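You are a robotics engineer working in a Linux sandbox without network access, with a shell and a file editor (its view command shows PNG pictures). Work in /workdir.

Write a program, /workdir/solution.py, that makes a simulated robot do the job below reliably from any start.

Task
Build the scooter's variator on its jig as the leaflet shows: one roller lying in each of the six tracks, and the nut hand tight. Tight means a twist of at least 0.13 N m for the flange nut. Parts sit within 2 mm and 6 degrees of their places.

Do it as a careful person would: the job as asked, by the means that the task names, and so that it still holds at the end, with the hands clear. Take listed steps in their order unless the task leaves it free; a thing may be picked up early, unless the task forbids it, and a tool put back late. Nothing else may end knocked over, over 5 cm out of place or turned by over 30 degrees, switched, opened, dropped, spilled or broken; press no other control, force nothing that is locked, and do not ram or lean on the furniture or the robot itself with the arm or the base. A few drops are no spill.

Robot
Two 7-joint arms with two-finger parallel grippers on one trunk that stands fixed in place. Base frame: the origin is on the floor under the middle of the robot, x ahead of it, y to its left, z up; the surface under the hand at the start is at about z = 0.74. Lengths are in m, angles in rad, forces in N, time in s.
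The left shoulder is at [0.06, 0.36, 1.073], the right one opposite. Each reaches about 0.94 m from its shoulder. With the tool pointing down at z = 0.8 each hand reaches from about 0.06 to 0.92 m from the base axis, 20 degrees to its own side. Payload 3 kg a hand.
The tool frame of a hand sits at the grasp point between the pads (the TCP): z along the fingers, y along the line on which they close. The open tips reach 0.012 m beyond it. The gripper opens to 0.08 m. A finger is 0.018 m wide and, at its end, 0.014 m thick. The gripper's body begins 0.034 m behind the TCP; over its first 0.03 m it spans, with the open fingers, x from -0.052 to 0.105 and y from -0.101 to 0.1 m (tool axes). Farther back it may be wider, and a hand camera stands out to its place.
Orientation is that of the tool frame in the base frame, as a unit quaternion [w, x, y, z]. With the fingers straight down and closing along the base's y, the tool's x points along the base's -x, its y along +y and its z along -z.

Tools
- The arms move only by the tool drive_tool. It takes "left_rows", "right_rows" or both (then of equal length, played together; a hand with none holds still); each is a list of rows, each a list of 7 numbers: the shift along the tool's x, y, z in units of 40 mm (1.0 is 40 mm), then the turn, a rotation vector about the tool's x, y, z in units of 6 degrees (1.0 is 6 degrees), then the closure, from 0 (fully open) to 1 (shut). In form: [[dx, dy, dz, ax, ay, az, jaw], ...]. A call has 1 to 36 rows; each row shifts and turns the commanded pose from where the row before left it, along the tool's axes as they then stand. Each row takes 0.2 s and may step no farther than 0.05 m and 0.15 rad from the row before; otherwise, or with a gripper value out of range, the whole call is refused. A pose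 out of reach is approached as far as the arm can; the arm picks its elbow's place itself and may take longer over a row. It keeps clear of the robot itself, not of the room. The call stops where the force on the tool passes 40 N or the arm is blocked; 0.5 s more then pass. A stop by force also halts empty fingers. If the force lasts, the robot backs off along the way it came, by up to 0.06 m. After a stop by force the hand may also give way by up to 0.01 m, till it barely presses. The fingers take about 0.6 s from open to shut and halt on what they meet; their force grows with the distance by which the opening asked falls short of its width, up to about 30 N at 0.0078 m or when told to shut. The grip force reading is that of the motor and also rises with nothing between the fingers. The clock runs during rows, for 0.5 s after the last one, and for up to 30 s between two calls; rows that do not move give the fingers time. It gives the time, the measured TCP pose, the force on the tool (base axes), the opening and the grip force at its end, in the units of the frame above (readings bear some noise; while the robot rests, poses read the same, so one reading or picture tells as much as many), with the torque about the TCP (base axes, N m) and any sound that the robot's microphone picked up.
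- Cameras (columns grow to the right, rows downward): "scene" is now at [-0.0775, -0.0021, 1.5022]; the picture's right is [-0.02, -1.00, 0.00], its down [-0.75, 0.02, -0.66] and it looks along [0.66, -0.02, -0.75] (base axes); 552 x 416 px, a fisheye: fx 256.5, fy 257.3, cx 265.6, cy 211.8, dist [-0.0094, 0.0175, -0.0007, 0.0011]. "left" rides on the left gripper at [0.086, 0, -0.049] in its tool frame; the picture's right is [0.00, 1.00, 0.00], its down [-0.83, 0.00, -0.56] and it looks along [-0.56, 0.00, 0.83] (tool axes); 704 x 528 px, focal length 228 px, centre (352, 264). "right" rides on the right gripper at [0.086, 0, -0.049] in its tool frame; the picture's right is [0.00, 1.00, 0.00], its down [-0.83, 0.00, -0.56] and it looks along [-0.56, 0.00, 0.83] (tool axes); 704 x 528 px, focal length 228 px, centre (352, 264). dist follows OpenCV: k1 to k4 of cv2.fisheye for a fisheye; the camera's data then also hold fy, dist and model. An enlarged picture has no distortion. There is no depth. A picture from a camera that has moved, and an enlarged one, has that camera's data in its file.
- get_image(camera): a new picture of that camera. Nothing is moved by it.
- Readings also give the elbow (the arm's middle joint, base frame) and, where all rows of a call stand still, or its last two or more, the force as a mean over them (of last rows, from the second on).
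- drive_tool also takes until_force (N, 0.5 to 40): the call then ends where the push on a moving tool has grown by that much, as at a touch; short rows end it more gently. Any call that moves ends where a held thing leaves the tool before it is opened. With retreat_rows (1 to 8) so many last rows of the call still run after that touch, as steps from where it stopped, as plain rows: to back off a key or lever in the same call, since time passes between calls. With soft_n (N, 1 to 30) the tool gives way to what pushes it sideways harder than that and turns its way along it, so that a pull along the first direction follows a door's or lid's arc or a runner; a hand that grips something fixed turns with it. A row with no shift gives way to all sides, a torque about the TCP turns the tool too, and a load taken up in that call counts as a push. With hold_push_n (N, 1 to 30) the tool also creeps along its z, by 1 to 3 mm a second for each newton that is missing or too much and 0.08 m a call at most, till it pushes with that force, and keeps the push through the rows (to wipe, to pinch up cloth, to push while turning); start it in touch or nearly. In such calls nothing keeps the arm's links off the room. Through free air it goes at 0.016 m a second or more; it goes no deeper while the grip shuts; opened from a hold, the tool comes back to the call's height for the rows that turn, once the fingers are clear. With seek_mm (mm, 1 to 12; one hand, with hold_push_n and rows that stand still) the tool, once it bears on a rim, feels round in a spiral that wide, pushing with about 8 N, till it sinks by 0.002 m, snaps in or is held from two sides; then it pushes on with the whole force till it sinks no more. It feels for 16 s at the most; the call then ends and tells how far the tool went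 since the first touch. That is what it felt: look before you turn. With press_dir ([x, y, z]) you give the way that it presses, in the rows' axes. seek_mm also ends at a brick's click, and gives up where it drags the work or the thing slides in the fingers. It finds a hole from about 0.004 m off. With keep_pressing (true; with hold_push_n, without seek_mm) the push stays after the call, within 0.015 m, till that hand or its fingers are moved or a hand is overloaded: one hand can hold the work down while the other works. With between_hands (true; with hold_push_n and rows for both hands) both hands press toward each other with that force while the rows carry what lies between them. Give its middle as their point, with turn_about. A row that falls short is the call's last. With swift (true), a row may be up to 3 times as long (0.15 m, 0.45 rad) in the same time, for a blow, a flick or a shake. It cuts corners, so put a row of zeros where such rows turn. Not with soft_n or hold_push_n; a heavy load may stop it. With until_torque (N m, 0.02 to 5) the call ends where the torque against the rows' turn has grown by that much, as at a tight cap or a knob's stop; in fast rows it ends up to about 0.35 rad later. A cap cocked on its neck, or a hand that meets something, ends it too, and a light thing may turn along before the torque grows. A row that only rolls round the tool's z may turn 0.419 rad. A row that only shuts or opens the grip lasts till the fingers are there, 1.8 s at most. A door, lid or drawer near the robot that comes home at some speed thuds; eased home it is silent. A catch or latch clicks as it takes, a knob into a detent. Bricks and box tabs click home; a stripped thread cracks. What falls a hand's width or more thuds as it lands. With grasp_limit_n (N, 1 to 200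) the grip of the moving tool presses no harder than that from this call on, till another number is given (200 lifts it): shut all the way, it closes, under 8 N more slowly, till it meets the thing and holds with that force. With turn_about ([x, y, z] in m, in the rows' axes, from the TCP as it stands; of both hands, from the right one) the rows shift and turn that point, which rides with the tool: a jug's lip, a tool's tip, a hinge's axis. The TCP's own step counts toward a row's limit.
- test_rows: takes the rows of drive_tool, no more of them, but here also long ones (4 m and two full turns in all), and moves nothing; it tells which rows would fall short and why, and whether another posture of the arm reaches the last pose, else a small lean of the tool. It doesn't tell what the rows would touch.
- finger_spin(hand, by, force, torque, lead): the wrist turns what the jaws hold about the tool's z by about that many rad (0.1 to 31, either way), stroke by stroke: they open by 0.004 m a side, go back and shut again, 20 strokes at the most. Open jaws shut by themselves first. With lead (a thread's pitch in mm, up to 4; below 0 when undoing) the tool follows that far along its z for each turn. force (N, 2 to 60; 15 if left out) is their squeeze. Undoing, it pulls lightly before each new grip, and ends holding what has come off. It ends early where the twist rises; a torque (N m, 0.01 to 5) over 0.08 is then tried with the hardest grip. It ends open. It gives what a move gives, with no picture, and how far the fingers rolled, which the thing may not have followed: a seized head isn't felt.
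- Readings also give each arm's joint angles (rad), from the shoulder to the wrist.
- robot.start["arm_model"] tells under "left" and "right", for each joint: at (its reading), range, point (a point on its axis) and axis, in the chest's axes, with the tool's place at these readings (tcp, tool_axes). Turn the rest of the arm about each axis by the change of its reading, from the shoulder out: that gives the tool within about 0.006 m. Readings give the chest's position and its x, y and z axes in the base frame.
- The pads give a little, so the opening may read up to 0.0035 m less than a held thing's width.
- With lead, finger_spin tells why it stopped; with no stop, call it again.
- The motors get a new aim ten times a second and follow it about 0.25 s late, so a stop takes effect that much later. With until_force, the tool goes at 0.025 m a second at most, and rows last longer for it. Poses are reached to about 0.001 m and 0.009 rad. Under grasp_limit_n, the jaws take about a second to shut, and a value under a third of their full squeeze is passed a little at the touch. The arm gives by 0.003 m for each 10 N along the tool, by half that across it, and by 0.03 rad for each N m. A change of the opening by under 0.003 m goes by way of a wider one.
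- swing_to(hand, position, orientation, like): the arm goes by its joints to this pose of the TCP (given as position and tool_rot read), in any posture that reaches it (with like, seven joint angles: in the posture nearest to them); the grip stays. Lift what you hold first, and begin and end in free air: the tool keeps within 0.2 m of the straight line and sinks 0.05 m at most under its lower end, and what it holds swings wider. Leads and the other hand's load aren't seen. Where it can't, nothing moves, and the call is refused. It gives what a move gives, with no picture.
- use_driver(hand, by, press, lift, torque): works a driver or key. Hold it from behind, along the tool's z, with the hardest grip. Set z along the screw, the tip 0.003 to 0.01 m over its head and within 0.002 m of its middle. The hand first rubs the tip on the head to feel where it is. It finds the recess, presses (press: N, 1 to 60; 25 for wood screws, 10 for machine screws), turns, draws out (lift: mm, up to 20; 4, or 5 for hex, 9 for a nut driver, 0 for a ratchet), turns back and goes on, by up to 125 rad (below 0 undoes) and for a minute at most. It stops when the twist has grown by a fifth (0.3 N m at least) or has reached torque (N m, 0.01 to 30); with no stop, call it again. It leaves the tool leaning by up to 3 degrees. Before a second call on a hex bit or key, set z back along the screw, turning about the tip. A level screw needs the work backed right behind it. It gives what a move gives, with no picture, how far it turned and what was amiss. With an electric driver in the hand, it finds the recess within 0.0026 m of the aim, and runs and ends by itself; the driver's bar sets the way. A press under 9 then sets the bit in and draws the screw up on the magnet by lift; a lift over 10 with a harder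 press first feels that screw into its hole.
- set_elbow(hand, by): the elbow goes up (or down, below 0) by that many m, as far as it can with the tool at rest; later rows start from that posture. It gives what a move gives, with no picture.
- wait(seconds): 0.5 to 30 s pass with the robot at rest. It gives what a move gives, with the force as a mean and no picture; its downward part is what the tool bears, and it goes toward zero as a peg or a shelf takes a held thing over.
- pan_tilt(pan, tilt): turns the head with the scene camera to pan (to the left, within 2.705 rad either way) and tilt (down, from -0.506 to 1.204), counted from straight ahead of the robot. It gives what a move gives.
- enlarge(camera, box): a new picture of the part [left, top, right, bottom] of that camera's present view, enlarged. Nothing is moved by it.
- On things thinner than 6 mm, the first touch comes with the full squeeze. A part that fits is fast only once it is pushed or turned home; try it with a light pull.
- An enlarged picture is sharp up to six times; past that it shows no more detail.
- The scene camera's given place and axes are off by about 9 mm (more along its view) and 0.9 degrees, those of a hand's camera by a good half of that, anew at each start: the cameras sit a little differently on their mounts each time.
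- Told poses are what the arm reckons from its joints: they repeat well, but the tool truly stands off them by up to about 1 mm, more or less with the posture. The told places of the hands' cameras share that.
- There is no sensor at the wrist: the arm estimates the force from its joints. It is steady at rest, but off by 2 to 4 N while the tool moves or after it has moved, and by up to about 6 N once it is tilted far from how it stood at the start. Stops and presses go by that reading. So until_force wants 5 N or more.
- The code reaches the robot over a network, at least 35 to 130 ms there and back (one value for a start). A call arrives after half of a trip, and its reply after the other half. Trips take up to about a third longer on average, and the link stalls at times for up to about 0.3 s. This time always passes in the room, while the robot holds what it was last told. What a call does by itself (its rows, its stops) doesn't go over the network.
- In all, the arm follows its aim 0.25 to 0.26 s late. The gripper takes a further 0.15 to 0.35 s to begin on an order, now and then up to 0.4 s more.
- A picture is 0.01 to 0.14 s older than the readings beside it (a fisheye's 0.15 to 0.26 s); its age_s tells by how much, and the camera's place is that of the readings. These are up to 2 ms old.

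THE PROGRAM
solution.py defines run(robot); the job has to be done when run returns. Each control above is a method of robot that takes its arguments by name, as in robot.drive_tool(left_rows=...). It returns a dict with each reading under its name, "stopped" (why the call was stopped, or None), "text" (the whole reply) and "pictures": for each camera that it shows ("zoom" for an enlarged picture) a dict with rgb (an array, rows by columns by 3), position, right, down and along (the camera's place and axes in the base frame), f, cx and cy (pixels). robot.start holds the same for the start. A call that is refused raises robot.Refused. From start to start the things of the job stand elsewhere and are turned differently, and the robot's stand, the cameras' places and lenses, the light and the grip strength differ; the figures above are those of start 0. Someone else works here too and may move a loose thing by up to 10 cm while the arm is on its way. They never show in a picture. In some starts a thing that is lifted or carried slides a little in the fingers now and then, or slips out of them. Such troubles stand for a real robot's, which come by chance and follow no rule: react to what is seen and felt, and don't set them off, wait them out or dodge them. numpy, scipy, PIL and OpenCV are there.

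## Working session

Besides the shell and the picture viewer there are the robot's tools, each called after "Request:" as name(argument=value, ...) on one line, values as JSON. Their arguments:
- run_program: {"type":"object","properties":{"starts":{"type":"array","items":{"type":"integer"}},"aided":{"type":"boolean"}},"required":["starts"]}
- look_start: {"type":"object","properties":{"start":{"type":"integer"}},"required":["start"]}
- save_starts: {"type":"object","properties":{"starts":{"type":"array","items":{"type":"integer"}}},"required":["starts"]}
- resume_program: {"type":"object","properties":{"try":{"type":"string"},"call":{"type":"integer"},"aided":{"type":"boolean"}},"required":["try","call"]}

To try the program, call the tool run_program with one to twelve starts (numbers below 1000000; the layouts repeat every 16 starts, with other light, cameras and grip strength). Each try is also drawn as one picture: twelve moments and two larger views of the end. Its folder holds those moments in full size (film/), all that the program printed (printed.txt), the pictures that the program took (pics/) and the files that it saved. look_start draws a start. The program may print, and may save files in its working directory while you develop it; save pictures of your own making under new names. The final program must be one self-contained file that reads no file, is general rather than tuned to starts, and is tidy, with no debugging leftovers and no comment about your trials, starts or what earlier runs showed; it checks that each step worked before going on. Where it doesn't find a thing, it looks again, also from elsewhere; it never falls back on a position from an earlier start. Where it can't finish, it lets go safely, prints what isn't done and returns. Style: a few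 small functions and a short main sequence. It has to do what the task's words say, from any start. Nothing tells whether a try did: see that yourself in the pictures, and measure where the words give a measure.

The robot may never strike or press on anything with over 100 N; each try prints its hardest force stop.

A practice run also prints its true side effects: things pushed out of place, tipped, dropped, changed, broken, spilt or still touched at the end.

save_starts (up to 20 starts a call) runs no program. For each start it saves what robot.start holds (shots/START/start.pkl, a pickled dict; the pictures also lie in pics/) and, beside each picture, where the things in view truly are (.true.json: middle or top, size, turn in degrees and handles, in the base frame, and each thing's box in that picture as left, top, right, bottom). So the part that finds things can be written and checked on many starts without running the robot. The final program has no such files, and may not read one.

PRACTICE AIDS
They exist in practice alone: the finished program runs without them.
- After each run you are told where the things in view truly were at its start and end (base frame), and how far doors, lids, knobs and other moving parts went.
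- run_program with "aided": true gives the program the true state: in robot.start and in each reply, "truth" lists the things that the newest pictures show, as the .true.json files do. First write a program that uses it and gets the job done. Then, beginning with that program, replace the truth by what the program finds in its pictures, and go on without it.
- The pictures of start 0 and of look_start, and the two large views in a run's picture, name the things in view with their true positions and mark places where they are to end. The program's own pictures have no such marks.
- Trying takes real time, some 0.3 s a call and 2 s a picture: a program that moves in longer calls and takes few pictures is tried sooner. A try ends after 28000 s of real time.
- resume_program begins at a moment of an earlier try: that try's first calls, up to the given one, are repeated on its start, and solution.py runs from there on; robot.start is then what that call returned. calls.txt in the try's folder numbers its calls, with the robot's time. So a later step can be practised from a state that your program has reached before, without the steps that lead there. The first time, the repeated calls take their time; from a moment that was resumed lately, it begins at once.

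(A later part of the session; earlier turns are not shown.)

Request:
run_program(starts=[181,186,177,173,185,174,175,172,180,178,182,179])

```text
start 181: the program ran to its end; ended at 831 s after 416 calls; force stops 0; side effects: none; picture: runs/045_start181/film.png
truly, at the start (base frame, m): dark shim middle [0.576, 0.369, 0.763], turned -95.0 degrees; steel sleeve middle [0.664, 0.109, 0.754], turned -98.0 degrees; sliding sheave middle [0.566, 0.456, 0.759], turned 163.0 degrees; ramp plate middle [0.658, 0.196, 0.77], turned -95.0 degrees; bright washer middle [0.565, 0.239, 0.763], turned -95.0 degrees; roller weight middle [0.618, -0.02, 0.748], turned -26.0 degrees; roller weight middle [0.548, -0.372, 0.76], turned -48.0 degrees; roller weight middle [0.648, -0.349, 0.76], turned 177.0 degrees; roller weight middle [0.75, -0.216, 0.748], turned -153.0 degrees; roller weight middle [0.507, -0.226, 0.748], turned 7.0 degrees; roller weight middle [0.71, -0.422, 0.76], turned 6.0 degrees; guide bush middle [0.493, -0.269, 0.747], turned 57.0 degrees; guide bush middle [0.499, -0.005, 0.747], turned -47.0 degrees; guide bush middle [0.507, -0.378, 0.747], turned -116.0 degrees; flange nut middle [0.705, 0.414, 0.75], turned 176.0 degrees; sheave board middle [0.627, 0.264, 0.753], turned -95.0 degrees
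truly, at the end (base frame, m): dark shim middle [0.715, -0.01, 0.788], turned 131.0 degrees; steel sleeve middle [0.715, -0.01, 0.803], turned -85.0 degrees; sliding sheave middle [0.715, -0.01, 0.808], turned 152.0 degrees; ramp plate middle [0.711, -0.01, 0.823], turned -88.0 degrees; bright washer middle [0.715, -0.01, 0.831], turned -111.0 degrees; roller weight middle [0.697, -0.021, 0.807], turned -148.0 degrees; roller weight middle [0.734, -0.02, 0.807], turned -28.0 degrees; roller weight middle [0.696, 0.0, 0.807], turned -29.0 degrees; roller weight middle [0.733, 0.001, 0.807], turned 33.0 degrees; roller weight middle [0.714, 0.012, 0.807], turned 94.0 degrees; roller weight middle [0.716, -0.031, 0.807], turned -89.0 degrees; guide bush middle [0.73, 0.019, 0.821], turned 44.0 degrees; guide bush middle [0.682, -0.011, 0.821], turned -31.0 degrees; guide bush middle [0.732, -0.038, 0.821], turned -9.0 degrees; flange nut middle [0.715, -0.01, 0.839], turned -43.0 degrees; roller board middle [0.64, -0.285, 0.749], turned -90.0 degrees
sim 830 real 1622 cpu 87 shove stage-roller stage-nut [631 Setback: the flange nut has slipped out of the fingers.]

start 186: the program ran to its end; ended at 1029 s after 497 calls; force stops 0; side effects: none; picture: runs/045_start186/film.png
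truly, at the start (base frame, m): dark shim middle [0.658, 0.252, 0.763], turned -90.0 degrees; steel sleeve middle [0.656, -0.039, 0.754], turned -22.0 degrees; sliding sheave middle [0.758, 0.222, 0.771], turned -90.0 degrees; ramp plate middle [0.753, 0.087, 0.77], turned -90.0 degrees; bright washer middle [0.658, 0.122, 0.763], turned -90.0 degrees; roller weight middle [0.628, -0.295, 0.746], turned -90.0 degrees; roller weight middle [0.86, -0.311, 0.748], turned 160.0 degrees; roller weight middle [0.758, -0.513, 0.76], turned -51.0 degrees; roller weight middle [0.821, -0.233, 0.748], turned 73.0 degrees; roller weight middle [0.669, -0.423, 0.76], turned -180.0 degrees; roller weight middle [0.601, -0.268, 0.748], turned -130.0 degrees; guide bush middle [0.898, -0.285, 0.747], turned 82.0 degrees; guide bush middle [0.716, -0.17, 0.747], turned -95.0 degrees; guide bush middle [0.626, -0.404, 0.747], turned 68.0 degrees; flange nut middle [0.635, -0.148, 0.747], turned -137.0 degrees; sheave board middle [0.718, 0.152, 0.753], turned -90.0 degrees
truly, at the end (base frame, m): dark shim middle [0.815, -0.109, 0.788], turned 11.0 degrees; steel sleeve middle [0.815, -0.11, 0.803], turned -122.0 degrees; sliding sheave middle [0.815, -0.111, 0.808], turned 151.0 degrees; ramp plate middle [0.817, -0.107, 0.823], turned 150.0 degrees; bright washer middle [0.815, -0.11, 0.831], turned -90.0 degrees; roller weight middle [0.796, -0.1, 0.807], turned 151.0 degrees; roller weight middle [0.814, -0.089, 0.807], turned 90.0 degrees; roller weight middle [0.833, -0.1, 0.807], turned 31.0 degrees; roller weight middle [0.796, -0.122, 0.807], turned 31.0 degrees; roller weight middle [0.815, -0.132, 0.807], turned 90.0 degrees; roller weight middle [0.833, -0.122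, 0.807], turned -30.0 degrees; guide bush middle [0.831, -0.139, 0.821], turned -121.0 degrees; guide bush middle [0.782, -0.111, 0.821], turned -92.0 degrees; guide bush middle [0.831, -0.082, 0.821], turned 161.0 degrees; flange nut middle [0.815, -0.11, 0.839], turned -16.0 degrees; roller board middle [0.74, -0.385, 0.749], turned -90.0 degrees
sim 1028 real 2018 cpu 62 nudge-shim stage-sheave turn turn stage-roller turn shove stage-roller turn turn turn nudge-bush turn

start 177: the program ran to its end; ended at 1047 s after 461 calls; force stops 0; side effects: none; picture: runs/045_start177/film.png
truly, at the start (base frame, m): dark shim middle [0.63, 0.365, 0.763], turned -90.0 degrees; steel sleeve middle [0.733, 0.404, 0.766], turned 103.0 degrees; sliding sheave middle [0.73, 0.335, 0.772], turned -90.0 degrees; ramp plate middle [0.726, 0.2, 0.771], turned -90.0 degrees; bright washer middle [0.63, 0.235, 0.763], turned -90.0 degrees; roller weight middle [0.644, -0.29, 0.76], turned 129.0 degrees; roller weight middle [0.72, -0.257, 0.76], turned 50.0 degrees; roller weight middle [0.617, -0.44, 0.746], turned 150.0 degrees; roller weight middle [0.579, -0.274, 0.746], turned -98.0 degrees; roller weight middle [0.571, -0.29, 0.746], turned -118.0 degrees; roller weight middle [0.807, -0.167, 0.748], turned 134.0 degrees; guide bush middle [0.628, 0.002, 0.747], turned -99.0 degrees; guide bush middle [0.692, -0.171, 0.759], turned -84.0 degrees; guide bush middle [0.638, -0.051, 0.747], turned 93.0 degrees; flange nut middle [0.57, 0.18, 0.747], turned -168.0 degrees; sheave board middle [0.69, 0.265, 0.753], turned -90.0 degrees
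truly, at the end (base frame, m): dark shim middle [0.765, -0.01, 0.788], turned -23.0 degrees; steel sleeve middle [0.765, -0.01, 0.803], turned -115.0 degrees; sliding sheave middle [0.765, -0.01, 0.808], turned 31.0 degrees; ramp plate middle [0.767, -0.006, 0.823], turned 151.0 degrees; bright washer middle [0.765, -0.009, 0.831], turned 107.0 degrees; roller weight middle [0.764, 0.012, 0.807], turned 92.0 degrees; roller weight middle [0.783, 0.002, 0.807], turned 32.0 degrees; roller weight middle [0.784, -0.02, 0.807], turned 153.0 degrees; roller weight middle [0.765, -0.031, 0.807], turned -88.0 degrees; roller weight middle [0.746, -0.021, 0.807], turned -149.0 degrees; roller weight middle [0.746, 0.001, 0.807], turned 150.0 degrees; guide bush middle [0.732, -0.011, 0.821], turned -112.0 degrees; guide bush middle [0.781, 0.019, 0.821], turned 52.0 degrees; guide bush middle [0.782, -0.038, 0.821], turned -159.0 degrees; flange nut middle [0.765, -0.01, 0.839], turned 177.0 degrees; roller board middle [0.69, -0.285, 0.749], turned -90.0 degrees
sim 1046 real 1943 cpu 87 stage-roller turn stage-roller stage-roller shove stage-roller turn stage-roller

start 173: the program ran to its end; ended at 929 s after 626 calls; force stops 0; side effects: va boss on the floor; picture: runs/045_start173/film.png
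truly, at the start (base frame, m): dark shim middle [0.73, 0.265, 0.763], turned -90.0 degrees; steel sleeve middle [0.66, 0.147, 0.75], turned -93.0 degrees; sliding sheave middle [0.735, 0.362, 0.759], turned -124.0 degrees; ramp plate middle [0.826, 0.1, 0.771], turned -90.0 degrees; bright washer middle [0.73, 0.135, 0.763], turned -90.0 degrees; roller weight middle [0.658, -0.518, 0.748], turned -18.0 degrees; roller weight middle [0.68, -0.372, 0.748], turned 67.0 degrees; roller weight middle [0.851, -0.36, 0.76], turned 134.0 degrees; roller weight middle [0.66, -0.115, 0.748], turned -47.0 degrees; roller weight middle [0.751, -0.446, 0.76], turned -167.0 degrees; roller weight middle [0.754, -0.203, 0.748], turned -13.0 degrees; guide bush middle [0.798, -0.505, 0.759], turned 25.0 degrees; guide bush middle [0.758, -0.498, 0.759], turned -63.0 degrees; guide bush middle [0.723, -0.168, 0.747], turned 120.0 degrees; flange nut middle [0.776, 0.2, 0.759], turned -112.0 degrees; sheave board middle [0.79, 0.165, 0.753], turned -90.0 degrees
truly, at the end (base frame, m): dark shim middle [0.865, -0.11, 0.788], turned -104.0 degrees; steel sleeve middle [-0.089, 0.661, 0.014], turned -145.0 degrees; sliding sheave middle [0.735, 0.362, 0.759], turned -124.0 degrees; ramp plate middle [0.826, 0.1, 0.771], turned -90.0 degrees; bright washer middle [0.73, 0.135, 0.763], turned -90.0 degrees; roller weight middle [0.658, -0.518, 0.748], turned -18.0 degrees; roller weight middle [0.68, -0.372, 0.748], turned 67.0 degrees; roller weight middle [0.851, -0.36, 0.76], turned 134.0 degrees; roller weight middle [0.66, -0.115, 0.748], turned -47.0 degrees; roller weight middle [0.751, -0.446, 0.76], turned -167.0 degrees; roller weight middle [0.754, -0.203, 0.748],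 turned -13.0 degrees; guide bush middle [0.798, -0.505, 0.759], turned 25.0 degrees; guide bush middle [0.758, -0.498, 0.759], turned -63.0 degrees; guide bush middle [0.723, -0.168, 0.747], turned 120.0 degrees; flange nut middle [0.776, 0.2, 0.759], turned -112.0 degrees
sim 928 real 1539 cpu 148 stage-shim [139 Setback: the dark shim has slipped out of the fingers.] [216 Setback: the fingers missed the steel sleeve.] shove [352 Setback: no steel sleeve is to be seen.] [442 Setback: no steel sleeve is to be seen.] [543 Setback: no steel sleeve is to be seen.] [633 Setback: no steel sleeve is to be seen.] [735 Setback: no steel sleeve is to be seen.] [823 Setback: no steel sleeve is to be seen.] [925 Setback: no steel sleeve is to be seen.] [925 Not done: the nut is not tight; parts not built in: steel sleeve (1), sliding sheave (1), roller (6), ramp pla]

start 185: the program ran to its end; ended at 1302 s after 692 calls; force stops 0; side effects: none; picture: runs/045_start185/film.png
truly, at the start (base frame, m): dark shim middle [0.696, 0.377, 0.763], turned -91.0 degrees; steel sleeve middle [0.811, 0.291, 0.766], turned -14.0 degrees; sliding sheave middle [0.764, 0.463, 0.759], turned 168.0 degrees; ramp plate middle [0.79, 0.211, 0.77], turned -91.0 degrees; bright washer middle [0.695, 0.247, 0.763], turned -91.0 degrees; roller weight middle [0.871, -0.151, 0.76], turned -124.0 degrees; roller weight middle [0.714, -0.111, 0.748], turned 179.0 degrees; roller weight middle [0.842, -0.254, 0.76], turned -47.0 degrees; roller weight middle [0.831, -0.423, 0.76], turned -175.0 degrees; roller weight middle [0.764, -0.184, 0.76], turned -179.0 degrees; roller weight middle [0.647, -0.234, 0.748], turned 146.0 degrees; guide bush middle [0.738, -0.402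, 0.759], turned -119.0 degrees; guide bush middle [0.648, -0.415, 0.747], turned 137.0 degrees; guide bush middle [0.763, -0.088, 0.747], turned 56.0 degrees; flange nut middle [0.69, 0.024, 0.747], turned 156.0 degrees; sheave board middle [0.755, 0.276, 0.753], turned -91.0 degrees
truly, at the end (base frame, m): dark shim middle [0.865, -0.01, 0.788], turned 35.0 degrees; steel sleeve middle [0.865, -0.009, 0.803], turned 108.0 degrees; sliding sheave middle [0.865, -0.009, 0.808], turned 153.0 degrees; ramp plate middle [0.867, -0.006, 0.823], turned 152.0 degrees; bright washer middle [0.865, -0.009, 0.831], turned 150.0 degrees; roller weight middle [0.884, -0.019, 0.807], turned 153.0 degrees; roller weight middle [0.846, 0.001, 0.807], turned -27.0 degrees; roller weight middle [0.883, 0.003, 0.807], turned -144.0 degrees; roller weight middle [0.847, -0.021, 0.807], turned 34.0 degrees; roller weight middle [0.866, -0.03, 0.807], turned 95.0 degrees; roller weight middle [0.864, 0.013, 0.807], turned -88.0 degrees; guide bush middle [0.88, 0.021, 0.821], turned -15.0 degrees; guide bush middle [0.883, -0.037, 0.821], turned 147.0 degrees; guide bush middle [0.832, -0.01, 0.821], turned 79.0 degrees; flange nut middle [0.865, -0.009, 0.839], turned -160.0 degrees
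sim 1298 real 2650 cpu 110 turn [298 Setback: the roller does not go into its track.] turn [461 Setback: the roller does not go into its track.] turn turn turn stage-roller turn turn turn turn

start 174: the program ran to its end; ended at 842 s after 431 calls; force stops 0; side effects: none; picture: runs/045_start174/film.png
truly, at the start (base frame, m): dark shim middle [0.58, 0.215, 0.763], turned -90.0 degrees; steel sleeve middle [0.519, -0.011, 0.754], turned -166.0 degrees; sliding sheave middle [0.68, 0.185, 0.772], turned -90.0 degrees; ramp plate middle [0.676, 0.05, 0.771], turned -90.0 degrees; bright washer middle [0.58, 0.085, 0.763], turned -90.0 degrees; roller weight middle [0.527, -0.522, 0.746], turned -112.0 degrees; roller weight middle [0.758, -0.284, 0.748], turned -106.0 degrees; roller weight middle [0.728, -0.49, 0.76], turned -143.0 degrees; roller weight middle [0.501, -0.396, 0.748], turned -147.0 degrees; roller weight middle [0.503, -0.254, 0.748], turned -122.0 degrees; roller weight middle [0.574, -0.394, 0.76], turned -36.0 degrees; guide bush middle [0.668, -0.316, 0.759], turned 166.0 degrees; guide bush middle [0.512, -0.314, 0.747], turned 60.0 degrees; guide bush middle [0.718, -0.605, 0.747], turned -11.0 degrees; flange nut middle [0.768, -0.026, 0.747], turned -132.0 degrees; roller board middle [0.64, -0.435, 0.749], turned -90.0 degrees
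truly, at the end (base frame, m): dark shim middle [0.715, -0.16, 0.788], turned 106.0 degrees; steel sleeve middle [0.715, -0.16, 0.803], turned -150.0 degrees; sliding sheave middle [0.716, -0.16, 0.808], turned 152.0 degrees; ramp plate middle [0.711, -0.16, 0.823], turned -89.0 degrees; bright washer middle [0.715, -0.159, 0.831], turned -74.0 degrees; roller weight middle [0.698, -0.171, 0.807], turned 32.0 degrees; roller weight middle [0.716, -0.181, 0.807], turned -89.0 degrees; roller weight middle [0.734, -0.148, 0.807], turned -150.0 degrees; roller weight middle [0.697, -0.149, 0.807], turned -29.0 degrees; roller weight middle [0.735, -0.17, 0.807], turned -27.0 degrees; guide bush middle [0.682, -0.16, 0.821], turned -171.0 degrees; guide bush middle [0.731, -0.131, 0.821], turned 83.0 degrees; guide bush middle [0.733, -0.188, 0.821], turned -42.0 degrees; flange nut middle [0.715, -0.16, 0.839], turned -151.0 degrees; roller board middle [0.64, -0.435, 0.749], turned -90.0 degrees
sim 841 real 1697 cpu 98 stage-roller shove stage-roller [621 Setback: the bright washer does not sit in its place.] [654 Setback: the bright washer does not sit in its place.]

start 175: the program ran to its end; ended at 1894 s after 1067 calls; force stops 0; side effects: va roller0 on the floor; picture: runs/045_start175/film.png
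truly, at the start (base frame, m): dark shim middle [0.63, 0.365, 0.763], turned -90.0 degrees; steel sleeve middle [0.557, 0.416, 0.754], turned 13.0 degrees; sliding sheave middle [0.73, 0.335, 0.772], turned -90.0 degrees; ramp plate middle [0.726, 0.2, 0.771], turned -90.0 degrees; bright washer middle [0.63, 0.235, 0.763], turned -90.0 degrees; roller weight middle [0.554, -0.278, 0.748], turned 117.0 degrees; roller weight middle [0.709, -0.15, 0.76], turned -168.0 degrees; roller weight middle [0.817, -0.174, 0.748], turned 162.0 degrees; roller weight middle [0.655, 0.051, 0.748], turned 167.0 degrees; roller weight middle [0.737, -0.396, 0.76], turned 67.0 degrees; roller weight middle [0.661, -0.323, 0.76], turned 167.0 degrees; guide bush middle [0.595, -0.333, 0.759], turned 144.0 degrees; guide bush middle [0.551, -0.328, 0.747], turned -20.0 degrees; guide bush middle [0.644, -0.223, 0.759], turned 7.0 degrees; flange nut middle [0.618, 0.105, 0.747], turned -76.0 degrees; sheave board middle [0.69, 0.265, 0.753], turned -90.0 degrees
truly, at the end (base frame, m): dark shim middle [0.765, -0.009, 0.788], turned -110.0 degrees; steel sleeve middle [0.765, -0.01, 0.803], turned -14.0 degrees; sliding sheave middle [0.765, -0.009, 0.808], turned 171.0 degrees; ramp plate middle [0.726, 0.2, 0.771], turned -90.0 degrees; bright washer middle [0.63, 0.235, 0.763], turned -90.0 degrees; roller weight middle [0.773, -0.029, 0.807], turned 112.0 degrees; roller weight middle [0.751, -0.026, 0.807], turned -130.0 degrees; roller weight middle [0.786, -0.013, 0.807], turned 171.0 degrees; roller weight middle [0.757, 0.011, 0.807], turned -69.0 degrees; roller weight middle [0.778, 0.008, 0.807], turned 51.0 degrees; guide bush middle [0.595, -0.333, 0.759], turned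 144.0 degrees; guide bush middle [0.551, -0.328, 0.747], turned -20.0 degrees; guide bush middle [0.644, -0.223, 0.759], turned 7.0 degrees; flange nut middle [0.618, 0.105, 0.747], turned -76.0 degrees; roller board middle [0.69, -0.285, 0.749], turned -90.0 degrees; sheave board middle [0.69, 0.265, 0.753], turned -90.0 degrees
sim 1894 real 2848 cpu 189 nudge-shim nudge-sleeve [181 Setback: the sliding sheave has slipped out of the fingers.] [394 Setback: the roller has slipped out of the fingers.] stage-roller turn stage-roller turn [731 Setback: no roller is to be seen.] [891 Setback: no roller is to be seen.] [1040 Setback: no roller is to be seen.] turn [1227 Setback: no roller is to be seen.] [1377 Setback: no roller is to be seen.] [1542 Setback: no roller is to be seen.] turn [1735 Setback: no roller is to be seen.] [1891 Setback: no roller is to be seen.] [1891 Not done: the nut is not tight; parts not built in: roller (1), ramp plate (1), guide bush (3), bright washer ]

start 172: the program ran to its end; ended at 912 s after 465 calls; force stops 0; side effects: none; picture: runs/045_start172/film.png
truly, at the start (base frame, m): dark shim middle [0.68, 0.215, 0.763], turned -90.0 degrees; steel sleeve middle [0.782, 0.269, 0.754], turned -88.0 degrees; sliding sheave middle [0.78, 0.185, 0.772], turned -90.0 degrees; ramp plate middle [0.776, 0.05, 0.771], turned -90.0 degrees; bright washer middle [0.68, 0.085, 0.763], turned -90.0 degrees; roller weight middle [0.731, -0.482, 0.76], turned 103.0 degrees; roller weight middle [0.668, -0.206, 0.748], turned 142.0 degrees; roller weight middle [0.723, -0.4, 0.76], turned -105.0 degrees; roller weight middle [0.632, -0.377, 0.76], turned 99.0 degrees; roller weight middle [0.714, -0.293, 0.76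], turned -40.0 degrees; roller weight middle [0.636, -0.546, 0.76], turned 136.0 degrees; guide bush middle [0.702, -0.167, 0.747], turned 65.0 degrees; guide bush middle [0.788, -0.422, 0.759], turned -25.0 degrees; guide bush middle [0.75, -0.446, 0.759], turned 78.0 degrees; flange nut middle [0.611, 0.166, 0.747], turned -61.0 degrees; roller board middle [0.716, -0.431, 0.749], turned -93.0 degrees
truly, at the end (base frame, m): dark shim middle [0.815, -0.16, 0.788], turned -36.0 degrees; steel sleeve middle [0.815, -0.16, 0.803], turned 163.0 degrees; sliding sheave middle [0.815, -0.159, 0.808], turned 33.0 degrees; ramp plate middle [0.811, -0.16, 0.823], turned -88.0 degrees; bright washer middle [0.815, -0.16, 0.831], turned -136.0 degrees; roller weight middle [0.814, -0.138, 0.807], turned 95.0 degrees; roller weight middle [0.796, -0.15, 0.807], turned -26.0 degrees; roller weight middle [0.834, -0.17, 0.807], turned -29.0 degrees; roller weight middle [0.797, -0.171, 0.807], turned -148.0 degrees; roller weight middle [0.816, -0.181, 0.807], turned -86.0 degrees; guide bush middle [0.782, -0.161, 0.821], turned 59.0 degrees; guide bush middle [0.831, -0.13, 0.821], turned 8.0 degrees; guide bush middle [0.833, -0.187, 0.821], turned -129.0 degrees; flange nut middle [0.815, -0.16, 0.839], turned -102.0 degrees; roller board middle [0.716, -0.431, 0.749], turned -93.0 degrees
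sim 910 real 1778 cpu 64 stage-sleeve stage-sheave [237 Setback: something is in the way of the fingers at the sliding sheave.] turn turn turn nudge-plate nudge-bush turn turn turn

start 180: the program ran to its end; ended at 1372 s after 687 calls; force stops 0; side effects: none; picture: runs/045_start180/film.png
truly, at the start (base frame, m): dark shim middle [0.68, 0.415, 0.763], turned -90.0 degrees; steel sleeve middle [0.618, 0.254, 0.754], turned 94.0 degrees; sliding sheave middle [0.76, 0.488, 0.762], turned -100.0 degrees; ramp plate middle [0.776, 0.25, 0.771], turned -90.0 degrees; bright washer middle [0.68, 0.285, 0.763], turned -90.0 degrees; roller weight middle [0.756, -0.41, 0.748], turned -109.0 degrees; roller weight middle [0.604, -0.093, 0.748], turned 36.0 degrees; roller weight middle [0.771, -0.372, 0.76], turned -8.0 degrees; roller weight middle [0.658, -0.133, 0.76], turned -46.0 degrees; roller weight middle [0.658, -0.023, 0.748], turned 7.0 degrees; roller weight middle [0.713, -0.08, 0.748], turned -18.0 degrees; guide bush middle [0.595, -0.257, 0.747], turned 14.0 degrees; guide bush middle [0.711, -0.118, 0.759], turned -140.0 degrees; guide bush middle [0.791, -0.06, 0.747], turned -172.0 degrees; flange nut middle [0.61, -0.012, 0.747], turned 0.0 degrees; roller board middle [0.74, -0.235, 0.749], turned -90.0 degrees
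truly, at the end (base frame, m): dark shim middle [0.815, 0.041, 0.788], turned -97.0 degrees; steel sleeve middle [0.815, 0.04, 0.803], turned 108.0 degrees; sliding sheave middle [0.815, 0.04, 0.808], turned 32.0 degrees; ramp plate middle [0.811, 0.04, 0.823], turned -89.0 degrees; bright washer middle [0.815, 0.04, 0.831], turned 109.0 degrees; roller weight middle [0.816, 0.018, 0.807], turned 90.0 degrees; roller weight middle [0.834, 0.03, 0.807], turned -28.0 degrees; roller weight middle [0.796, 0.05, 0.807], turned -28.0 degrees; roller weight middle [0.814, 0.061, 0.807], turned 93.0 degrees; roller weight middle [0.833, 0.051, 0.807], turned 31.0 degrees; roller weight middle [0.796, 0.029, 0.807], turned -149.0 degrees; guide bush middle [0.831, 0.069, 0.821], turned 141.0 degrees; guide bush middle [0.781, 0.039, 0.821], turned -115.0 degrees; guide bush middle [0.832, 0.011, 0.821], turned -126.0 degrees; flange nut middle [0.815, 0.04, 0.839], turned 179.0 degrees; sheave board middle [0.74, 0.315, 0.753], turned -90.0 degrees
sim 1371 real 2851 cpu 109 [131 Setback: the steel sleeve has slipped out of the fingers.] nudge-sheave turn turn turn [431 Setback: the roller has slipped out of the fingers.] stage-roller turn stage-roller stage-roller stage-bush [755 Setback: the fingers missed the guide bush.] [797 Setback: the fingers missed the guide bush.] stage-bush stage-bush [954 Setback: the guide bush does not go down.] turn stage-bush turn

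start 178: the program ran to its end; ended at 1005 s after 495 calls; force stops 0; side effects: none; picture: runs/045_start178/film.png
truly, at the start (base frame, m): dark shim middle [0.611, 0.309, 0.763], turned -90.0 degrees; steel sleeve middle [0.597, 0.409, 0.754], turned 156.0 degrees; sliding sheave middle [0.72, 0.38, 0.762], turned 174.0 degrees; ramp plate middle [0.706, 0.143, 0.77], turned -90.0 degrees; bright washer middle [0.61, 0.179, 0.763], turned -90.0 degrees; roller weight middle [0.569, -0.274, 0.748], turned -99.0 degrees; roller weight middle [0.611, -0.372, 0.76], turned -1.0 degrees; roller weight middle [0.828, -0.228, 0.748], turned -70.0 degrees; roller weight middle [0.586, -0.516, 0.748], turned -88.0 degrees; roller weight middle [0.714, -0.219, 0.76], turned -133.0 degrees; roller weight middle [0.562, -0.228, 0.748], turned -131.0 degrees; guide bush middle [0.696, -0.289, 0.759], turned -88.0 degrees; guide bush middle [0.544, -0.395, 0.747], turned -165.0 degrees; guide bush middle [0.74, -0.185, 0.747], turned -3.0 degrees; flange nut middle [0.819, 0.115, 0.747], turned -79.0 degrees; roller board middle [0.69, -0.335, 0.749], turned -90.0 degrees
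truly, at the end (base frame, m): dark shim middle [0.766, -0.06, 0.788], turned 173.0 degrees; steel sleeve middle [0.765, -0.06, 0.803], turned 93.0 degrees; sliding sheave middle [0.765, -0.059, 0.808], turned 152.0 degrees; ramp plate middle [0.767, -0.063, 0.823], turned 32.0 degrees; bright washer middle [0.765, -0.06, 0.831], turned -132.0 degrees; roller weight middle [0.764, -0.038, 0.807], turned -87.0 degrees; roller weight middle [0.784, -0.069, 0.807], turned 150.0 degrees; roller weight middle [0.746, -0.049, 0.807], turned -28.0 degrees; roller weight middle [0.747, -0.071, 0.807], turned 33.0 degrees; roller weight middle [0.766, -0.081, 0.807], turned 96.0 degrees; guide bush middle [0.733, -0.06, 0.821], turned -111.0 degrees; guide bush middle [0.783, -0.087, 0.821], turned -42.0 degrees; guide bush middle [0.781, -0.03, 0.821], turned 13.0 degrees; flange nut middle [0.765, -0.06, 0.839], turned 97.0 degrees; roller board middle [0.69, -0.335, 0.749], turned -90.0 degrees
sim 1004 real 2091 cpu 81 [142 Setback: the steel sleeve has slipped out of the fingers.] shove [251 Setback: the sliding sheave has slipped out of the fingers.] turn turn turn stage-roller nudge-bush nudge-bush nudge-bush turn turn stage-nut

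start 182: the program ran to its end; ended at 917 s after 464 calls; force stops 0; side effects: none; picture: runs/045_start182/film.png
truly, at the start (base frame, m): dark shim middle [0.68, 0.265, 0.763], turned -90.0 degrees; steel sleeve middle [0.679, 0.351, 0.754], turned -8.0 degrees; sliding sheave middle [0.762, 0.337, 0.762], turned -19.0 degrees; ramp plate middle [0.776, 0.1, 0.771], turned -90.0 degrees; bright washer middle [0.68, 0.135, 0.763], turned -90.0 degrees; roller weight middle [0.664, -0.052, 0.748], turned 28.0 degrees; roller weight middle [0.633, -0.551, 0.748], turned -121.0 degrees; roller weight middle [0.752, -0.339, 0.76], turned 46.0 degrees; roller weight middle [0.62, -0.243, 0.748], turned 170.0 degrees; roller weight middle [0.754, -0.488, 0.76], turned 177.0 degrees; roller weight middle [0.697, -0.212, 0.748], turned 133.0 degrees; guide bush middle [0.816, -0.261, 0.759], turned -36.0 degrees; guide bush middle [0.653, -0.093, 0.747], turned -109.0 degrees; guide bush middle [0.596, -0.492, 0.747], turned -73.0 degrees; flange nut middle [0.687, -0.13, 0.747], turned -167.0 degrees; sheave board middle [0.74, 0.165, 0.753], turned -90.0 degrees
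truly, at the end (base frame, m): dark shim middle [0.815, -0.11, 0.788], turned -100.0 degrees; steel sleeve middle [0.815, -0.11, 0.803], turned -129.0 degrees; sliding sheave middle [0.815, -0.111, 0.808], turned -89.0 degrees; ramp plate middle [0.817, -0.114, 0.823], turned 30.0 degrees; bright washer middle [0.816, -0.11, 0.831], turned -119.0 degrees; roller weight middle [0.833, -0.099, 0.807], turned -149.0 degrees; roller weight middle [0.815, -0.132, 0.807], turned -90.0 degrees; roller weight middle [0.815, -0.089, 0.807], turned -88.0 degrees; roller weight middle [0.834, -0.121, 0.807], turned -30.0 degrees; roller weight middle [0.796, -0.101, 0.807], turned -29.0 degrees; guide bush middle [0.832, -0.139, 0.821], turned 57.0 degrees; guide bush middle [0.782, -0.111, 0.821], turned -115.0 degrees; guide bush middle [0.831, -0.082, 0.821], turned 26.0 degrees; flange nut middle [0.815, -0.11, 0.839], turned -78.0 degrees; roller board middle [0.74, -0.385, 0.749], turned -90.0 degrees
sim 916 real 1873 cpu 56 nudge-shim stage-sheave turn turn turn stage-plate turn turn turn nudge-bush turn

start 179: the program ran to its end; ended at 1054 s after 562 calls; force stops 0; side effects: none; picture: runs/045_start179/film.png
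truly, at the start (base frame, m): dark shim middle [0.68, 0.365, 0.763], turned -90.0 degrees; steel sleeve middle [0.75, 0.433, 0.754], turned -23.0 degrees; sliding sheave middle [0.78, 0.335, 0.772], turned -90.0 degrees; ramp plate middle [0.776, 0.2, 0.771], turned -90.0 degrees; bright washer middle [0.68, 0.235, 0.763], turned -90.0 degrees; roller weight middle [0.679, -0.454, 0.748], turned -125.0 degrees; roller weight middle [0.656, -0.396, 0.76], turned 80.0 degrees; roller weight middle [0.675, -0.171, 0.76], turned 37.0 degrees; roller weight middle [0.768, -0.153, 0.76], turned -26.0 degrees; roller weight middle [0.632, -0.434, 0.748], turned 179.0 degrees; roller weight middle [0.609, -0.287, 0.748], turned -120.0 degrees; guide bush middle [0.714, -0.247, 0.759], turned 178.0 degrees; guide bush middle [0.705, -0.119, 0.747], turned -148.0 degrees; guide bush middle [0.712, -0.299, 0.759], turned -13.0 degrees; flange nut middle [0.599, 0.095, 0.747], turned -168.0 degrees; roller board middle [0.74, -0.285, 0.749], turned -90.0 degrees
truly, at the end (base frame, m): dark shim middle [0.815, -0.009, 0.788], turned -146.0 degrees; steel sleeve middle [0.814, -0.01, 0.803], turned 9.0 degrees; sliding sheave middle [0.815, -0.009, 0.808], turned 156.0 degrees; ramp plate middle [0.817, -0.012, 0.823], turned 36.0 degrees; bright washer middle [0.815, -0.01, 0.831], turned 120.0 degrees; roller weight middle [0.834, -0.018, 0.807], turned 156.0 degrees; roller weight middle [0.812, 0.012, 0.807], turned 97.0 degrees; roller weight middle [0.795, -0.001, 0.807], turned -23.0 degrees; guide bush middle [0.782, -0.012, 0.821], turned -5.0 degrees; guide bush middle [0.828, 0.021, 0.821], turned -118.0 degrees; guide bush middle [0.834, -0.036, 0.821],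 turned 67.0 degrees; flange nut middle [0.815, -0.009, 0.839], turned -119.0 degrees
sim 1053 real 2279 cpu 61 nudge-shim turn turn turn turn stage-roller nudge-bush turn turn turn turn nudge-nut
```

```bash
cd /workdir && awk '$1>=120 && $1<=262' runs/045_start173/log.txt | grep -v "fit " | cut -c1-215 | grep -v -E "look .* scan" | head -70
```

```text
 121.5 c70       l retire<park<inspect 22 [ 520.1  479.8 1100. ] err [ 0.11 -0.22 -0.04] 0.3 gap 32.0 F [ 2.6  1.7 -3.1] Mz 0.00 st 0.00 q -16 -4 64 -12 2 -14 m-15  
 128.9 c72       r travel<inspect<fetch 24 [714.1 -20.  812. ] err [-2.04  0.61 -0.35] 0.3 gap 34.0 F [0.7 0.  0.1] Mz -0.05 st 0.00 q 17 -40 59 -67 20 55 m-74  
 128.9 c73     look 34 right inspect [724.57 -35.22 741.  ] 38.50
 128.9 c73   inspect dark shim 0.80 [724.13 -34.42 739.9 ] ax[ 0. -0.  1.] yaw -0.6 moved [-0.44  0.8  -0.1 ]
 128.9 c73   PICK dark shim right cost 13.44 w 27 lean 20 tip 20 -> lean 20 tip 20 goal [ 864.5  -110.35  812.  ] ax[0. 0. 1.] yaw -178.1 held [-8.07  0.   11.49] gz 73.0
 131.0 c74       r travel<pick<pick 5 [725.2 -37.4 789.6] err [-0.7   0.25  0.15] 0.4 gap 34.0 F [0.  0.9 0. ] Mz 0.08 st 0.00 q 16 -41 57 -68 18 58 m-74  
 133.2 c75       r feel<pick<pick 8 [726.1 -38.4 753.7] err [ 0.17 -0.76  1.25] 0.4 gap 34.0 F [0.6 0.8 3.9] Mz 0.04 st 0.07 q 15 -41 55 -67 19 62 m-73  
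 134.7 c76       r set_gap<pick<pick 1 [726.3 -38.  753.8] err [ 0.37 -0.36  1.35] 0.3 gap 24.8 F [0.7 0.8 3.1] Mz 0.06 st 0.07 q 15 -41 55 -67 19 62 m-73  
 136.1 c77       r move<pick<pick 4 [725.4 -38.1 772. ] err [-0.51 -0.46 -0.45] 0.3 gap 24.8 F [-0.3  1.9 -0.6] Mz 0.00 st 0.01 q 15 -41 55 -67 19 59 m-73  
 139.2 c78       r travel<carry<slide_on_shaft 17 [830.5 -92.5 869.9] err [-38.16  17.71   6.99] 17.2 gap 0.0 F [-0.7  0.5 -1. ] Mz 0.01 st 0.36 q 25 -41 50 -125 5 60 m-136 STOP RAISED 
 139.2 c78   PRINT Setback: the dark shim has slipped out of the fingers.
 140.8 c79       r set_gap<let_go<clear_hands 1 [829.9 -90.8 870.3] err [-0.6  1.7  0.4] 0.0 gap 8.0 F [ 0.8  0.4 -1. ] Mz 0.04 st 0.36 q 26 -41 50 -125 5 60 m-135  
 142.2 c80       r let_go<clear_hands<recover 4 [829.8 -90.8 915. ] err [-0.7  1.7  0.1] 0.1 gap 8.0 F [ 0.4  1.4 -3. ] Mz -0.07 st 0.35 q 27 -40 54 -126 5 56 m-136  
 149.1 c81       r retire<park<scan 31 [ 518.1 -477.4 1100.7] err [-1.9  2.6  0.7] 0.3 gap 8.0 F [ 0.7  1.  -0.7] Mz 0.01 st 0.00 q 12 3 65 -17 -27 -14 m-14  
 155.8 c83       l travel<scan<recover 20 [694.5 -36.9 957.7] err [-0.11  0.63 -0.74] 0.4 gap 80.0 F [ 0.1  0.5 -0.1] Mz 0.02 st 0.70 q 16 -8 82 35 22 53 m30  
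 155.8 c85   scan 17.85 cpu 1.67 [('bush', 0.72, 723, -168, 748), ('shim', 0.59, 760, -54, 741), ('roller', 0.55, 660, -115, 748)]
 162.3 c86       l retire<park<view_work 20 [ 520.6  479.8 1100.4] err [ 0.61 -0.22  0.36] 0.3 gap 80.0 F [2.1 0.2 0.3] Mz -0.02 st 0.00 q -2 -1 65 -14 -12 -14 m-14  
 167.8 c88       r travel<view_work<check_work 18 [ 812.2 -126.7  900.9] err [ 1.09 -0.57  0.31] 0.3 gap 45.0 F [ 0.6 -0.1 -0.3] Mz -0.06 st 0.72 q 11 -10 69 4 12 58 m0  
 167.8 c89     look 37 right view_work [ 864.5  -110.35  812.  ] 52
 167.8 c89   CHECK dark shim False missing 1 [] strays []
 167.8 c89   STATE 2
 167.8 c89   CHOOSE cpu 0.21 ('right', np.float64(13.3), array([760.33, -54.09, 741.22]), False)
 174.7 c90       r travel<inspect<fetch 28 [745.4 -49.6 812.6] err [ 1.38 -0.41  0.22] 0.2 gap 34.0 F [ 0.3  0.8 -0.7] Mz 0.04 st 0.02 q 21 -50 38 -105 9 53 m-116  
 174.7 c91     look 38 right inspect [760.33 -54.09 741.22] 38.50
 174.7 c91   inspect dark shim 0.76 [759.81 -54.33 739.85] ax[ 0. -0.  1.] yaw -0.1 moved [-0.51 -0.24 -0.36]
 174.7 c91   PICK dark shim right cost 14.64 w 27 lean 20 tip 20 -> lean 20 tip 20 goal [ 864.5  -110.35  812.  ] ax[0. 0. 1.] yaw -178.1 held [-8.07  0.   11.49] gz 73.0
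 177.4 c92       r travel<pick<pick 8 [763.9 -54.4 789.5] err [ 0.39 -0.07  0.1 ] 0.3 gap 34.0 F [ 0.7  1.6 -0.1] Mz 0.03 st 0.24 q 24 -52 33 -123 5 58 m-139  
 179.7 c93       r feel<pick<pick 8 [763.6 -54.6 753.7] err [ 0.09 -0.27  1.3 ] 0.3 gap 34.0 F [1.6 1.  1.7] Mz 0.15 st 0.32 q 22 -53 31 -122 6 62 m-138  
 181.3 c94       r set_gap<pick<pick 1 [763.5 -54.2 753.7] err [-0.01  0.13  1.3 ] 0.4 gap 24.8 F [1.5 1.5 2.2] Mz 0.17 st 0.33 q 22 -53 31 -123 6 62 m-139  
 182.7 c95       r move<pick<pick 4 [763.1 -55.1 772.6] err [-0.41 -0.77  0.2 ] 0.4 gap 24.8 F [-0.3  1.2 -1.2] Mz -0.04 st 0.29 q 23 -52 32 -123 5 60 m-139  
 185.4 c96       r travel<carry<slide_on_shaft 10 [ 868.3 -110.6  863.6] err [ 0.15 -0.37  0.74] 0.3 gap 24.8 F [-0.1  1.9 -0.6] Mz -0.05 st 0.65 q 31 -43 48 -146 2 67 m-159  
 185.4 c97     look 39 right regard [ 864.66 -110.71  850.74] 23.55
 185.4 c97     held True [-7.48  0.07 10.61] change [ 0.34  0.07 -0.23] [ 0.12  0.16 -0.21]
 186.8 c98       r move<lower<slide_on_shaft 2 [ 867.9 -109.9  863.4] err [-0.04  0.27  0.06] 0.2 gap 24.8 F [ 0.   1.2 -0.3] Mz 0.01 st 0.64 q 31 -43 48 -146 2 67 m-158  
 189.4 c99       r feel<lower<slide_on_shaft 10 [ 867.9 -110.5  825.1] err [-0.04 -0.33 -0.42] 0.2 gap 24.8 F [-0.1  2.3 -0.3] Mz 0.14 st 0.70 q 29 -44 46 -146 3 72 m-158  
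 189.4 c99   LOWERED [0. 0. 0.]
 190.9 c100      r set_gap<let_go<slide_on_shaft 1 [ 867.9 -110.5  825.3] err [-0.04 -0.33 -0.22] 0.2 gap 31.8 F [ 0.   2.4 -0.5] Mz 0.14 st 0.70 q 29 -44 46 -146 3 71 m-158  
 192.4 c101      r let_go<slide_on_shaft<build_in 4 [ 868.1 -109.7  870.4] err [ 0.16  0.47 -0.12] 0.2 gap 31.8 F [-0.4  2.  -2. ] Mz 0.00 st 0.64 q 30 -43 48 -146 2 67 m-159  
 199.2 c102      r travel<view_work<check_work 31 [ 811.2 -125.4  900.8] err [0.09 0.73 0.21] 0.3 gap 44.7 F [ 0.9  0.6 -0.3] Mz -0.08 st 0.73 q 14 -12 70 5 10 59 m0  
 199.2 c103    look 40 right view_work [ 864.5  -110.35  812.  ] 52
 199.2 c103  CHECK dark shim True missing 0 [([0.1, 0.2, 47.9], 1.0)] strays []
 199.2 c103  STATE 3
 199.2 c103  CHOOSE cpu 1.93 ('right', np.float64(15.0), array([659.82, 146.75, 749.83]), False)
 208.9 c104      r travel<inspect<fetch 32 [605.7 148.  812.1] err [-0.52 -0.2  -0.64] 0.3 gap 26.7 F [ 0.7  2.1 -3.2] Mz 0.01 st 0.72 q 6 -87 36 -61 41 49 m-59  
 208.9 c105    look 41 right inspect [659.82 146.75 749.83] 35.00
 208.9 c105  inspect steel sleeve 0.48 [645.24 146.71 748.16] ax[ 1.   -0.05  0.01] yaw -2.8 moved [-0.6  -0.73 -1.6 ]
 208.9 c105  PICK steel sleeve right cost 15.47 w 20 lean 45 tip 45 -> lean 45 tip -45 goal [ 864.5  -110.35  796.  ] ax[0. 0. 1.] yaw 61.9 held [ 0.35  0.   12.35] gz 70.0
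 211.1 c106      r travel<pick<pick 6 [650.3 146.3 791.7] err [ 0.1  -0.17  0.03] 0.3 gap 26.7 F [-0.1  2.1 -2. ] Mz -0.04 st 0.65 q 6 -82 34 -69 38 56 m-66  
 213.3 c107      r feel<pick<pick 8 [650.3 146.5 756.6] err [ 0.1   0.03 -0.07] 0.3 gap 26.7 F [-0.2  2.9 -1.4] Mz -0.04 st 0.67 q 5 -83 34 -66 39 61 m-64  
 214.6 c108      r set_gap<pick<pick 1 [650.5 146.6 756.8] err [0.3  0.13 0.13] 0.3 gap 0.0 F [-0.3  3.4 -1.5] Mz -0.10 st 0.67 q 5 -83 34 -66 39 61 m-64  
 215.8 c109      r set_gap<pick<pick 1 [650.5 146.5 756.8] err [0.3  0.03 0.13] 0.3 gap 27.0 F [ 0.2  3.1 -1.8] Mz -0.11 st 0.67 q 5 -83 34 -66 39 61 m-64  
 215.8 c109  PRINT Setback: the fingers missed the steel sleeve.
 217.0 c110      r set_gap<let_go<clear_hands 1 [650.4 146.6 756.8] err [-0.1  0.1  0. ] 0.0 gap 34.0 F [ 0.   2.9 -1.7] Mz -0.09 st 0.67 q 5 -83 34 -66 39 61 m-64  
 218.4 c111      r let_go<clear_hands<recover 4 [650.3 146.4 802.4] err [-0.2 -0.1  0.6] 0.0 gap 34.0 F [-0.1  3.1 -3.3] Mz -0.09 st 0.64 q 6 -81 35 -69 38 55 m-67  
 225.9 c112      r retire<park<scan 34 [ 521.9 -480.1 1101.1] err [ 1.9 -0.1  1.1] 0.2 gap 34.0 F [-0.3  1.1 -0.3] Mz -0.02 st 0.00 q -3 -1 64 -14 -11 -13 m-15  
 230.6 c114      l travel<scan<recover 16 [767.  147.7 960.9] err [-1.11 -1.51  2.46] 0.2 gap 80.0 F [ 0.1 -0.1  0.1] Mz 0.08 st 0.60 q 12 -6 83 19 10 50 m15  
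 230.6 c117  scan 256.85 cpu 1.60 [('washer', 0.83, 730, 135, 763), ('nut', 0.7, 776, 200, 759), ('plate', 0.67, 830, 100, 770), ('sleeve', 0.48, 674, 185, 750)]
 236.4 c118      l retire<park<view_work 16 [ 519.9  481.2 1098.2] err [-0.09  1.18 -1.84] 0.6 gap 80.0 F [-0.1  1.3  1.1] Mz 0.08 st 0.00 q -1 0 63 -15 -14 -14 m-15  
 241.9 c120      r travel<view_work<check_work 18 [ 812.9 -128.3  900.1] err [ 1.79 -2.17 -0.49] 0.7 gap 45.0 F [ 0.8  0.4 -0.6] Mz 0.03 st 0.73 q 10 -10 69 4 12 59 m1  
 241.9 c121    look 45 right view_work [ 864.5  -110.35  812.  ] 52
 241.9 c121  CHECK steel sleeve False missing 1 [] strays []
 241.9 c121  STATE 4
 241.9 c121  CHOOSE cpu 0.05 None
 246.4 c122      r retire<park<inspect 18 [ 519.7 -480.  1099.6] err [-0.3  0.  -0.4] 0.3 gap 45.0 F [ 0.6  1.5 -0.3] Mz 0.01 st 0.00 q -1 0 64 -15 -14 -14 m-15  
 252.3 c124      l travel<inspect<shove 21 [660.6 132.2 819.8] err [ 2.16  0.85 -0.28] 0.3 gap 60.0 F [ 2.5  0.8 -1.2] Mz 0.03 st 0.10 q 14 -44 54 -51 13 40 m-56  
 252.3 c125    look 46 left inspect [673.7  185.09 749.83] 35.00
 252.3 c126    look 47 left inspect [673.7  185.09 749.83] 130
 252.3 c126  inspect steel sleeve 0.51 [679.31 170.86 748.86] ax[-0.39  0.92  0.06] yaw 112.8 moved [ 0.18 -1.34 -0.09]
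 252.3 c126  STATE 5
 252.3 c126  CHOOSE cpu 0.05 None
```

```bash
cd /workdir && awk '$1>=370 && $1<=425' runs/045_start175/log.txt | grep -v "fit " | cut -c1-235 | head -40; grep -h "thud" runs/045_start17[35]/log.txt | cut -c1-400
```

```text
 375.1 c188      r retire<park<inspect 37 [ 520.  -479.2 1100.7] err [0.   0.8  0.74] 0.3 gap 44.8 F [0.3 0.7 0.9] Mz -0.16 st 0.00 q 33 10 65 -23 -50 -17 m-15  
 383.7 c190      l travel<inspect<fetch 27 [ 552.6 -270.   822. ] err [ 1.45  0.67 -0.19] 0.2 gap 19.7 F [-0.8  0.   1.5] Mz 0.09 st 0.12 q 19 -18 38 -3 38 59 m-15  
 383.7 c191    look 61 left inspect [ 553.87 -277.42  747.93] 33.00
 383.7 c191  inspect roller 0.69 [ 548.22 -280.78  748.21] ax[ 0.89  0.45 -0.01] yaw -153.3 moved [ 0.16 -0.45  0.23]
 383.7 c191  PICK roller left cost 9.04 w 13 lean 15 tip -15 -> lean 15 tip -15 goal [757.84  13.14 811.7 ] ax[1.   0.03 0.  ] yaw 91.5 held [12.2  0.  13.6] gz 71.7
 385.4 c192      l travel<pick<pick 4 [ 558.4 -285.9  799.8] err [ 0.19 -0.86  0.34] 0.1 gap 19.7 F [0.6 0.9 1. ] Mz 0.00 st 0.45 q 18 -18 40 -5 40 65 m-15  
 387.6 c193      l feel<pick<pick 8 [ 558.4 -285.   764.9] err [0.5  0.19 0.43] 0.1 gap 19.7 F [0.8 0.9 2.2] Mz 0.16 st 0.54 q 18 -18 38 -5 41 70 m-15  
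 388.8 c194      l set_gap<pick<pick 1 [ 558.4 -284.9  764.9] err [0.5  0.29 0.43] 0.1 gap 11.9 F [0.7 2.  1.5] Mz 0.06 st 0.54 q 18 -18 38 -5 41 70 m-15  
 390.2 c195      l move<pick<pick 4 [ 558.  -285.2  784.5] err [-0.08 -0.1   0.03] 0.1 gap 11.9 F [-0.4  1.  -1. ] Mz -0.04 st 0.48 q 18 -18 39 -5 41 67 m-15  
 393.9 c196      l travel<carry<lay_roller 18 [759.4  -1.3 885.1] err [-5.18 -6.37 34.64] 0.6 gap 0.0 F [ 0.3 -0.4 -0.3] Mz 0.05 st 0.28 q 29 -13 54 -59 6 57 m-72 STOP RAISED ['heard: thud']
 393.9 c196  PRINT Setback: the roller has slipped out of the fingers.
 395.1 c197      l set_gap<let_go<clear_hands 1 [759.   -1.7 885.1] err [-0.4 -0.4  0. ] 0.0 gap 8.1 F [ 0.5  0.1 -0.7] Mz -0.01 st 0.28 q 29 -13 54 -59 6 57 m-72  
 396.5 c198      l let_go<clear_hands<recover 4 [758.7  -2.  929.6] err [-0.7 -0.7 -0.5] 0.0 gap 8.1 F [-0.7  0.1 -1.3] Mz -0.08 st 0.31 q 30 -12 58 -58 6 53 m-71  
 401.3 c199      l travel<scan<recover 18 [671.4  -0.6 962.3] err [-0.6   0.26 -0.11] 0.0 gap 79.9 F [ 0.9  0.3 -0.1] Mz 0.16 st 0.05 q 13 -3 75 32 20 41 m28  
 401.3 c200    look 62 left scan [624.97  -0.92 740.  ] 125
 401.3 c201    look 63 left scan [774.97  -1.31 740.  ] 125
 401.3 c201  scan 8.80 cpu 0.92 []
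 406.8 c202      l retire<park<view_work 19 [ 520.5  479.9 1099.9] err [ 0.48 -0.09 -0.12] 0.3 gap 79.9 F [ 0.7 -1.4 -1.3] Mz -0.06 st 0.00 q -7 -2 65 -14 -8 -14 m-15  
 416.4 c205      r travel<view_work<check_work 37 [694.  -30.1 898. ] err [ 0.49 -0.37  0.52] 0.2 gap 44.8 F [ 1.6  0.5 -0.6] Mz -0.15 st 0.31 q 21 -24 38 -154 9 37 m-166  
 416.4 c206    look 64 right view_work [764.95 -10.08 812.  ] 52
 416.4 c206  CHECK roller False missing 3 [([-19.4, 10.4, 67.2], 1.0), ([-18.8, -11.0, 67.2], 1.0), ([-0.0, -21.2, 67.2], 1.0)] strays []
 416.4 c206  bring cpu 0.50
 416.4 c206  STATE 8
 416.4 c206  CHOOSE cpu 12.85 ('right', np.float64(11.6), array([ 816.76, -174.34,  747.92]), True)
 277.0 c130      l move<shove<fetch 5 [631.3 158.2 809.8] err [-0.67 -1.36 -0.25] 0.4 gap 0.0 F [1.6 2.4 0. ] Mz 0.07 st 0.00 q 20 -20 34 -27 -1 35 m-41  ['heard: thud']
 393.9 c196      l travel<carry<lay_roller 18 [759.4  -1.3 885.1] err [-5.18 -6.37 34.64] 0.6 gap 0.0 F [ 0.3 -0.4 -0.3] Mz 0.05 st 0.28 q 29 -13 54 -59 6 57 m-72 STOP RAISED ['heard: thud']
```

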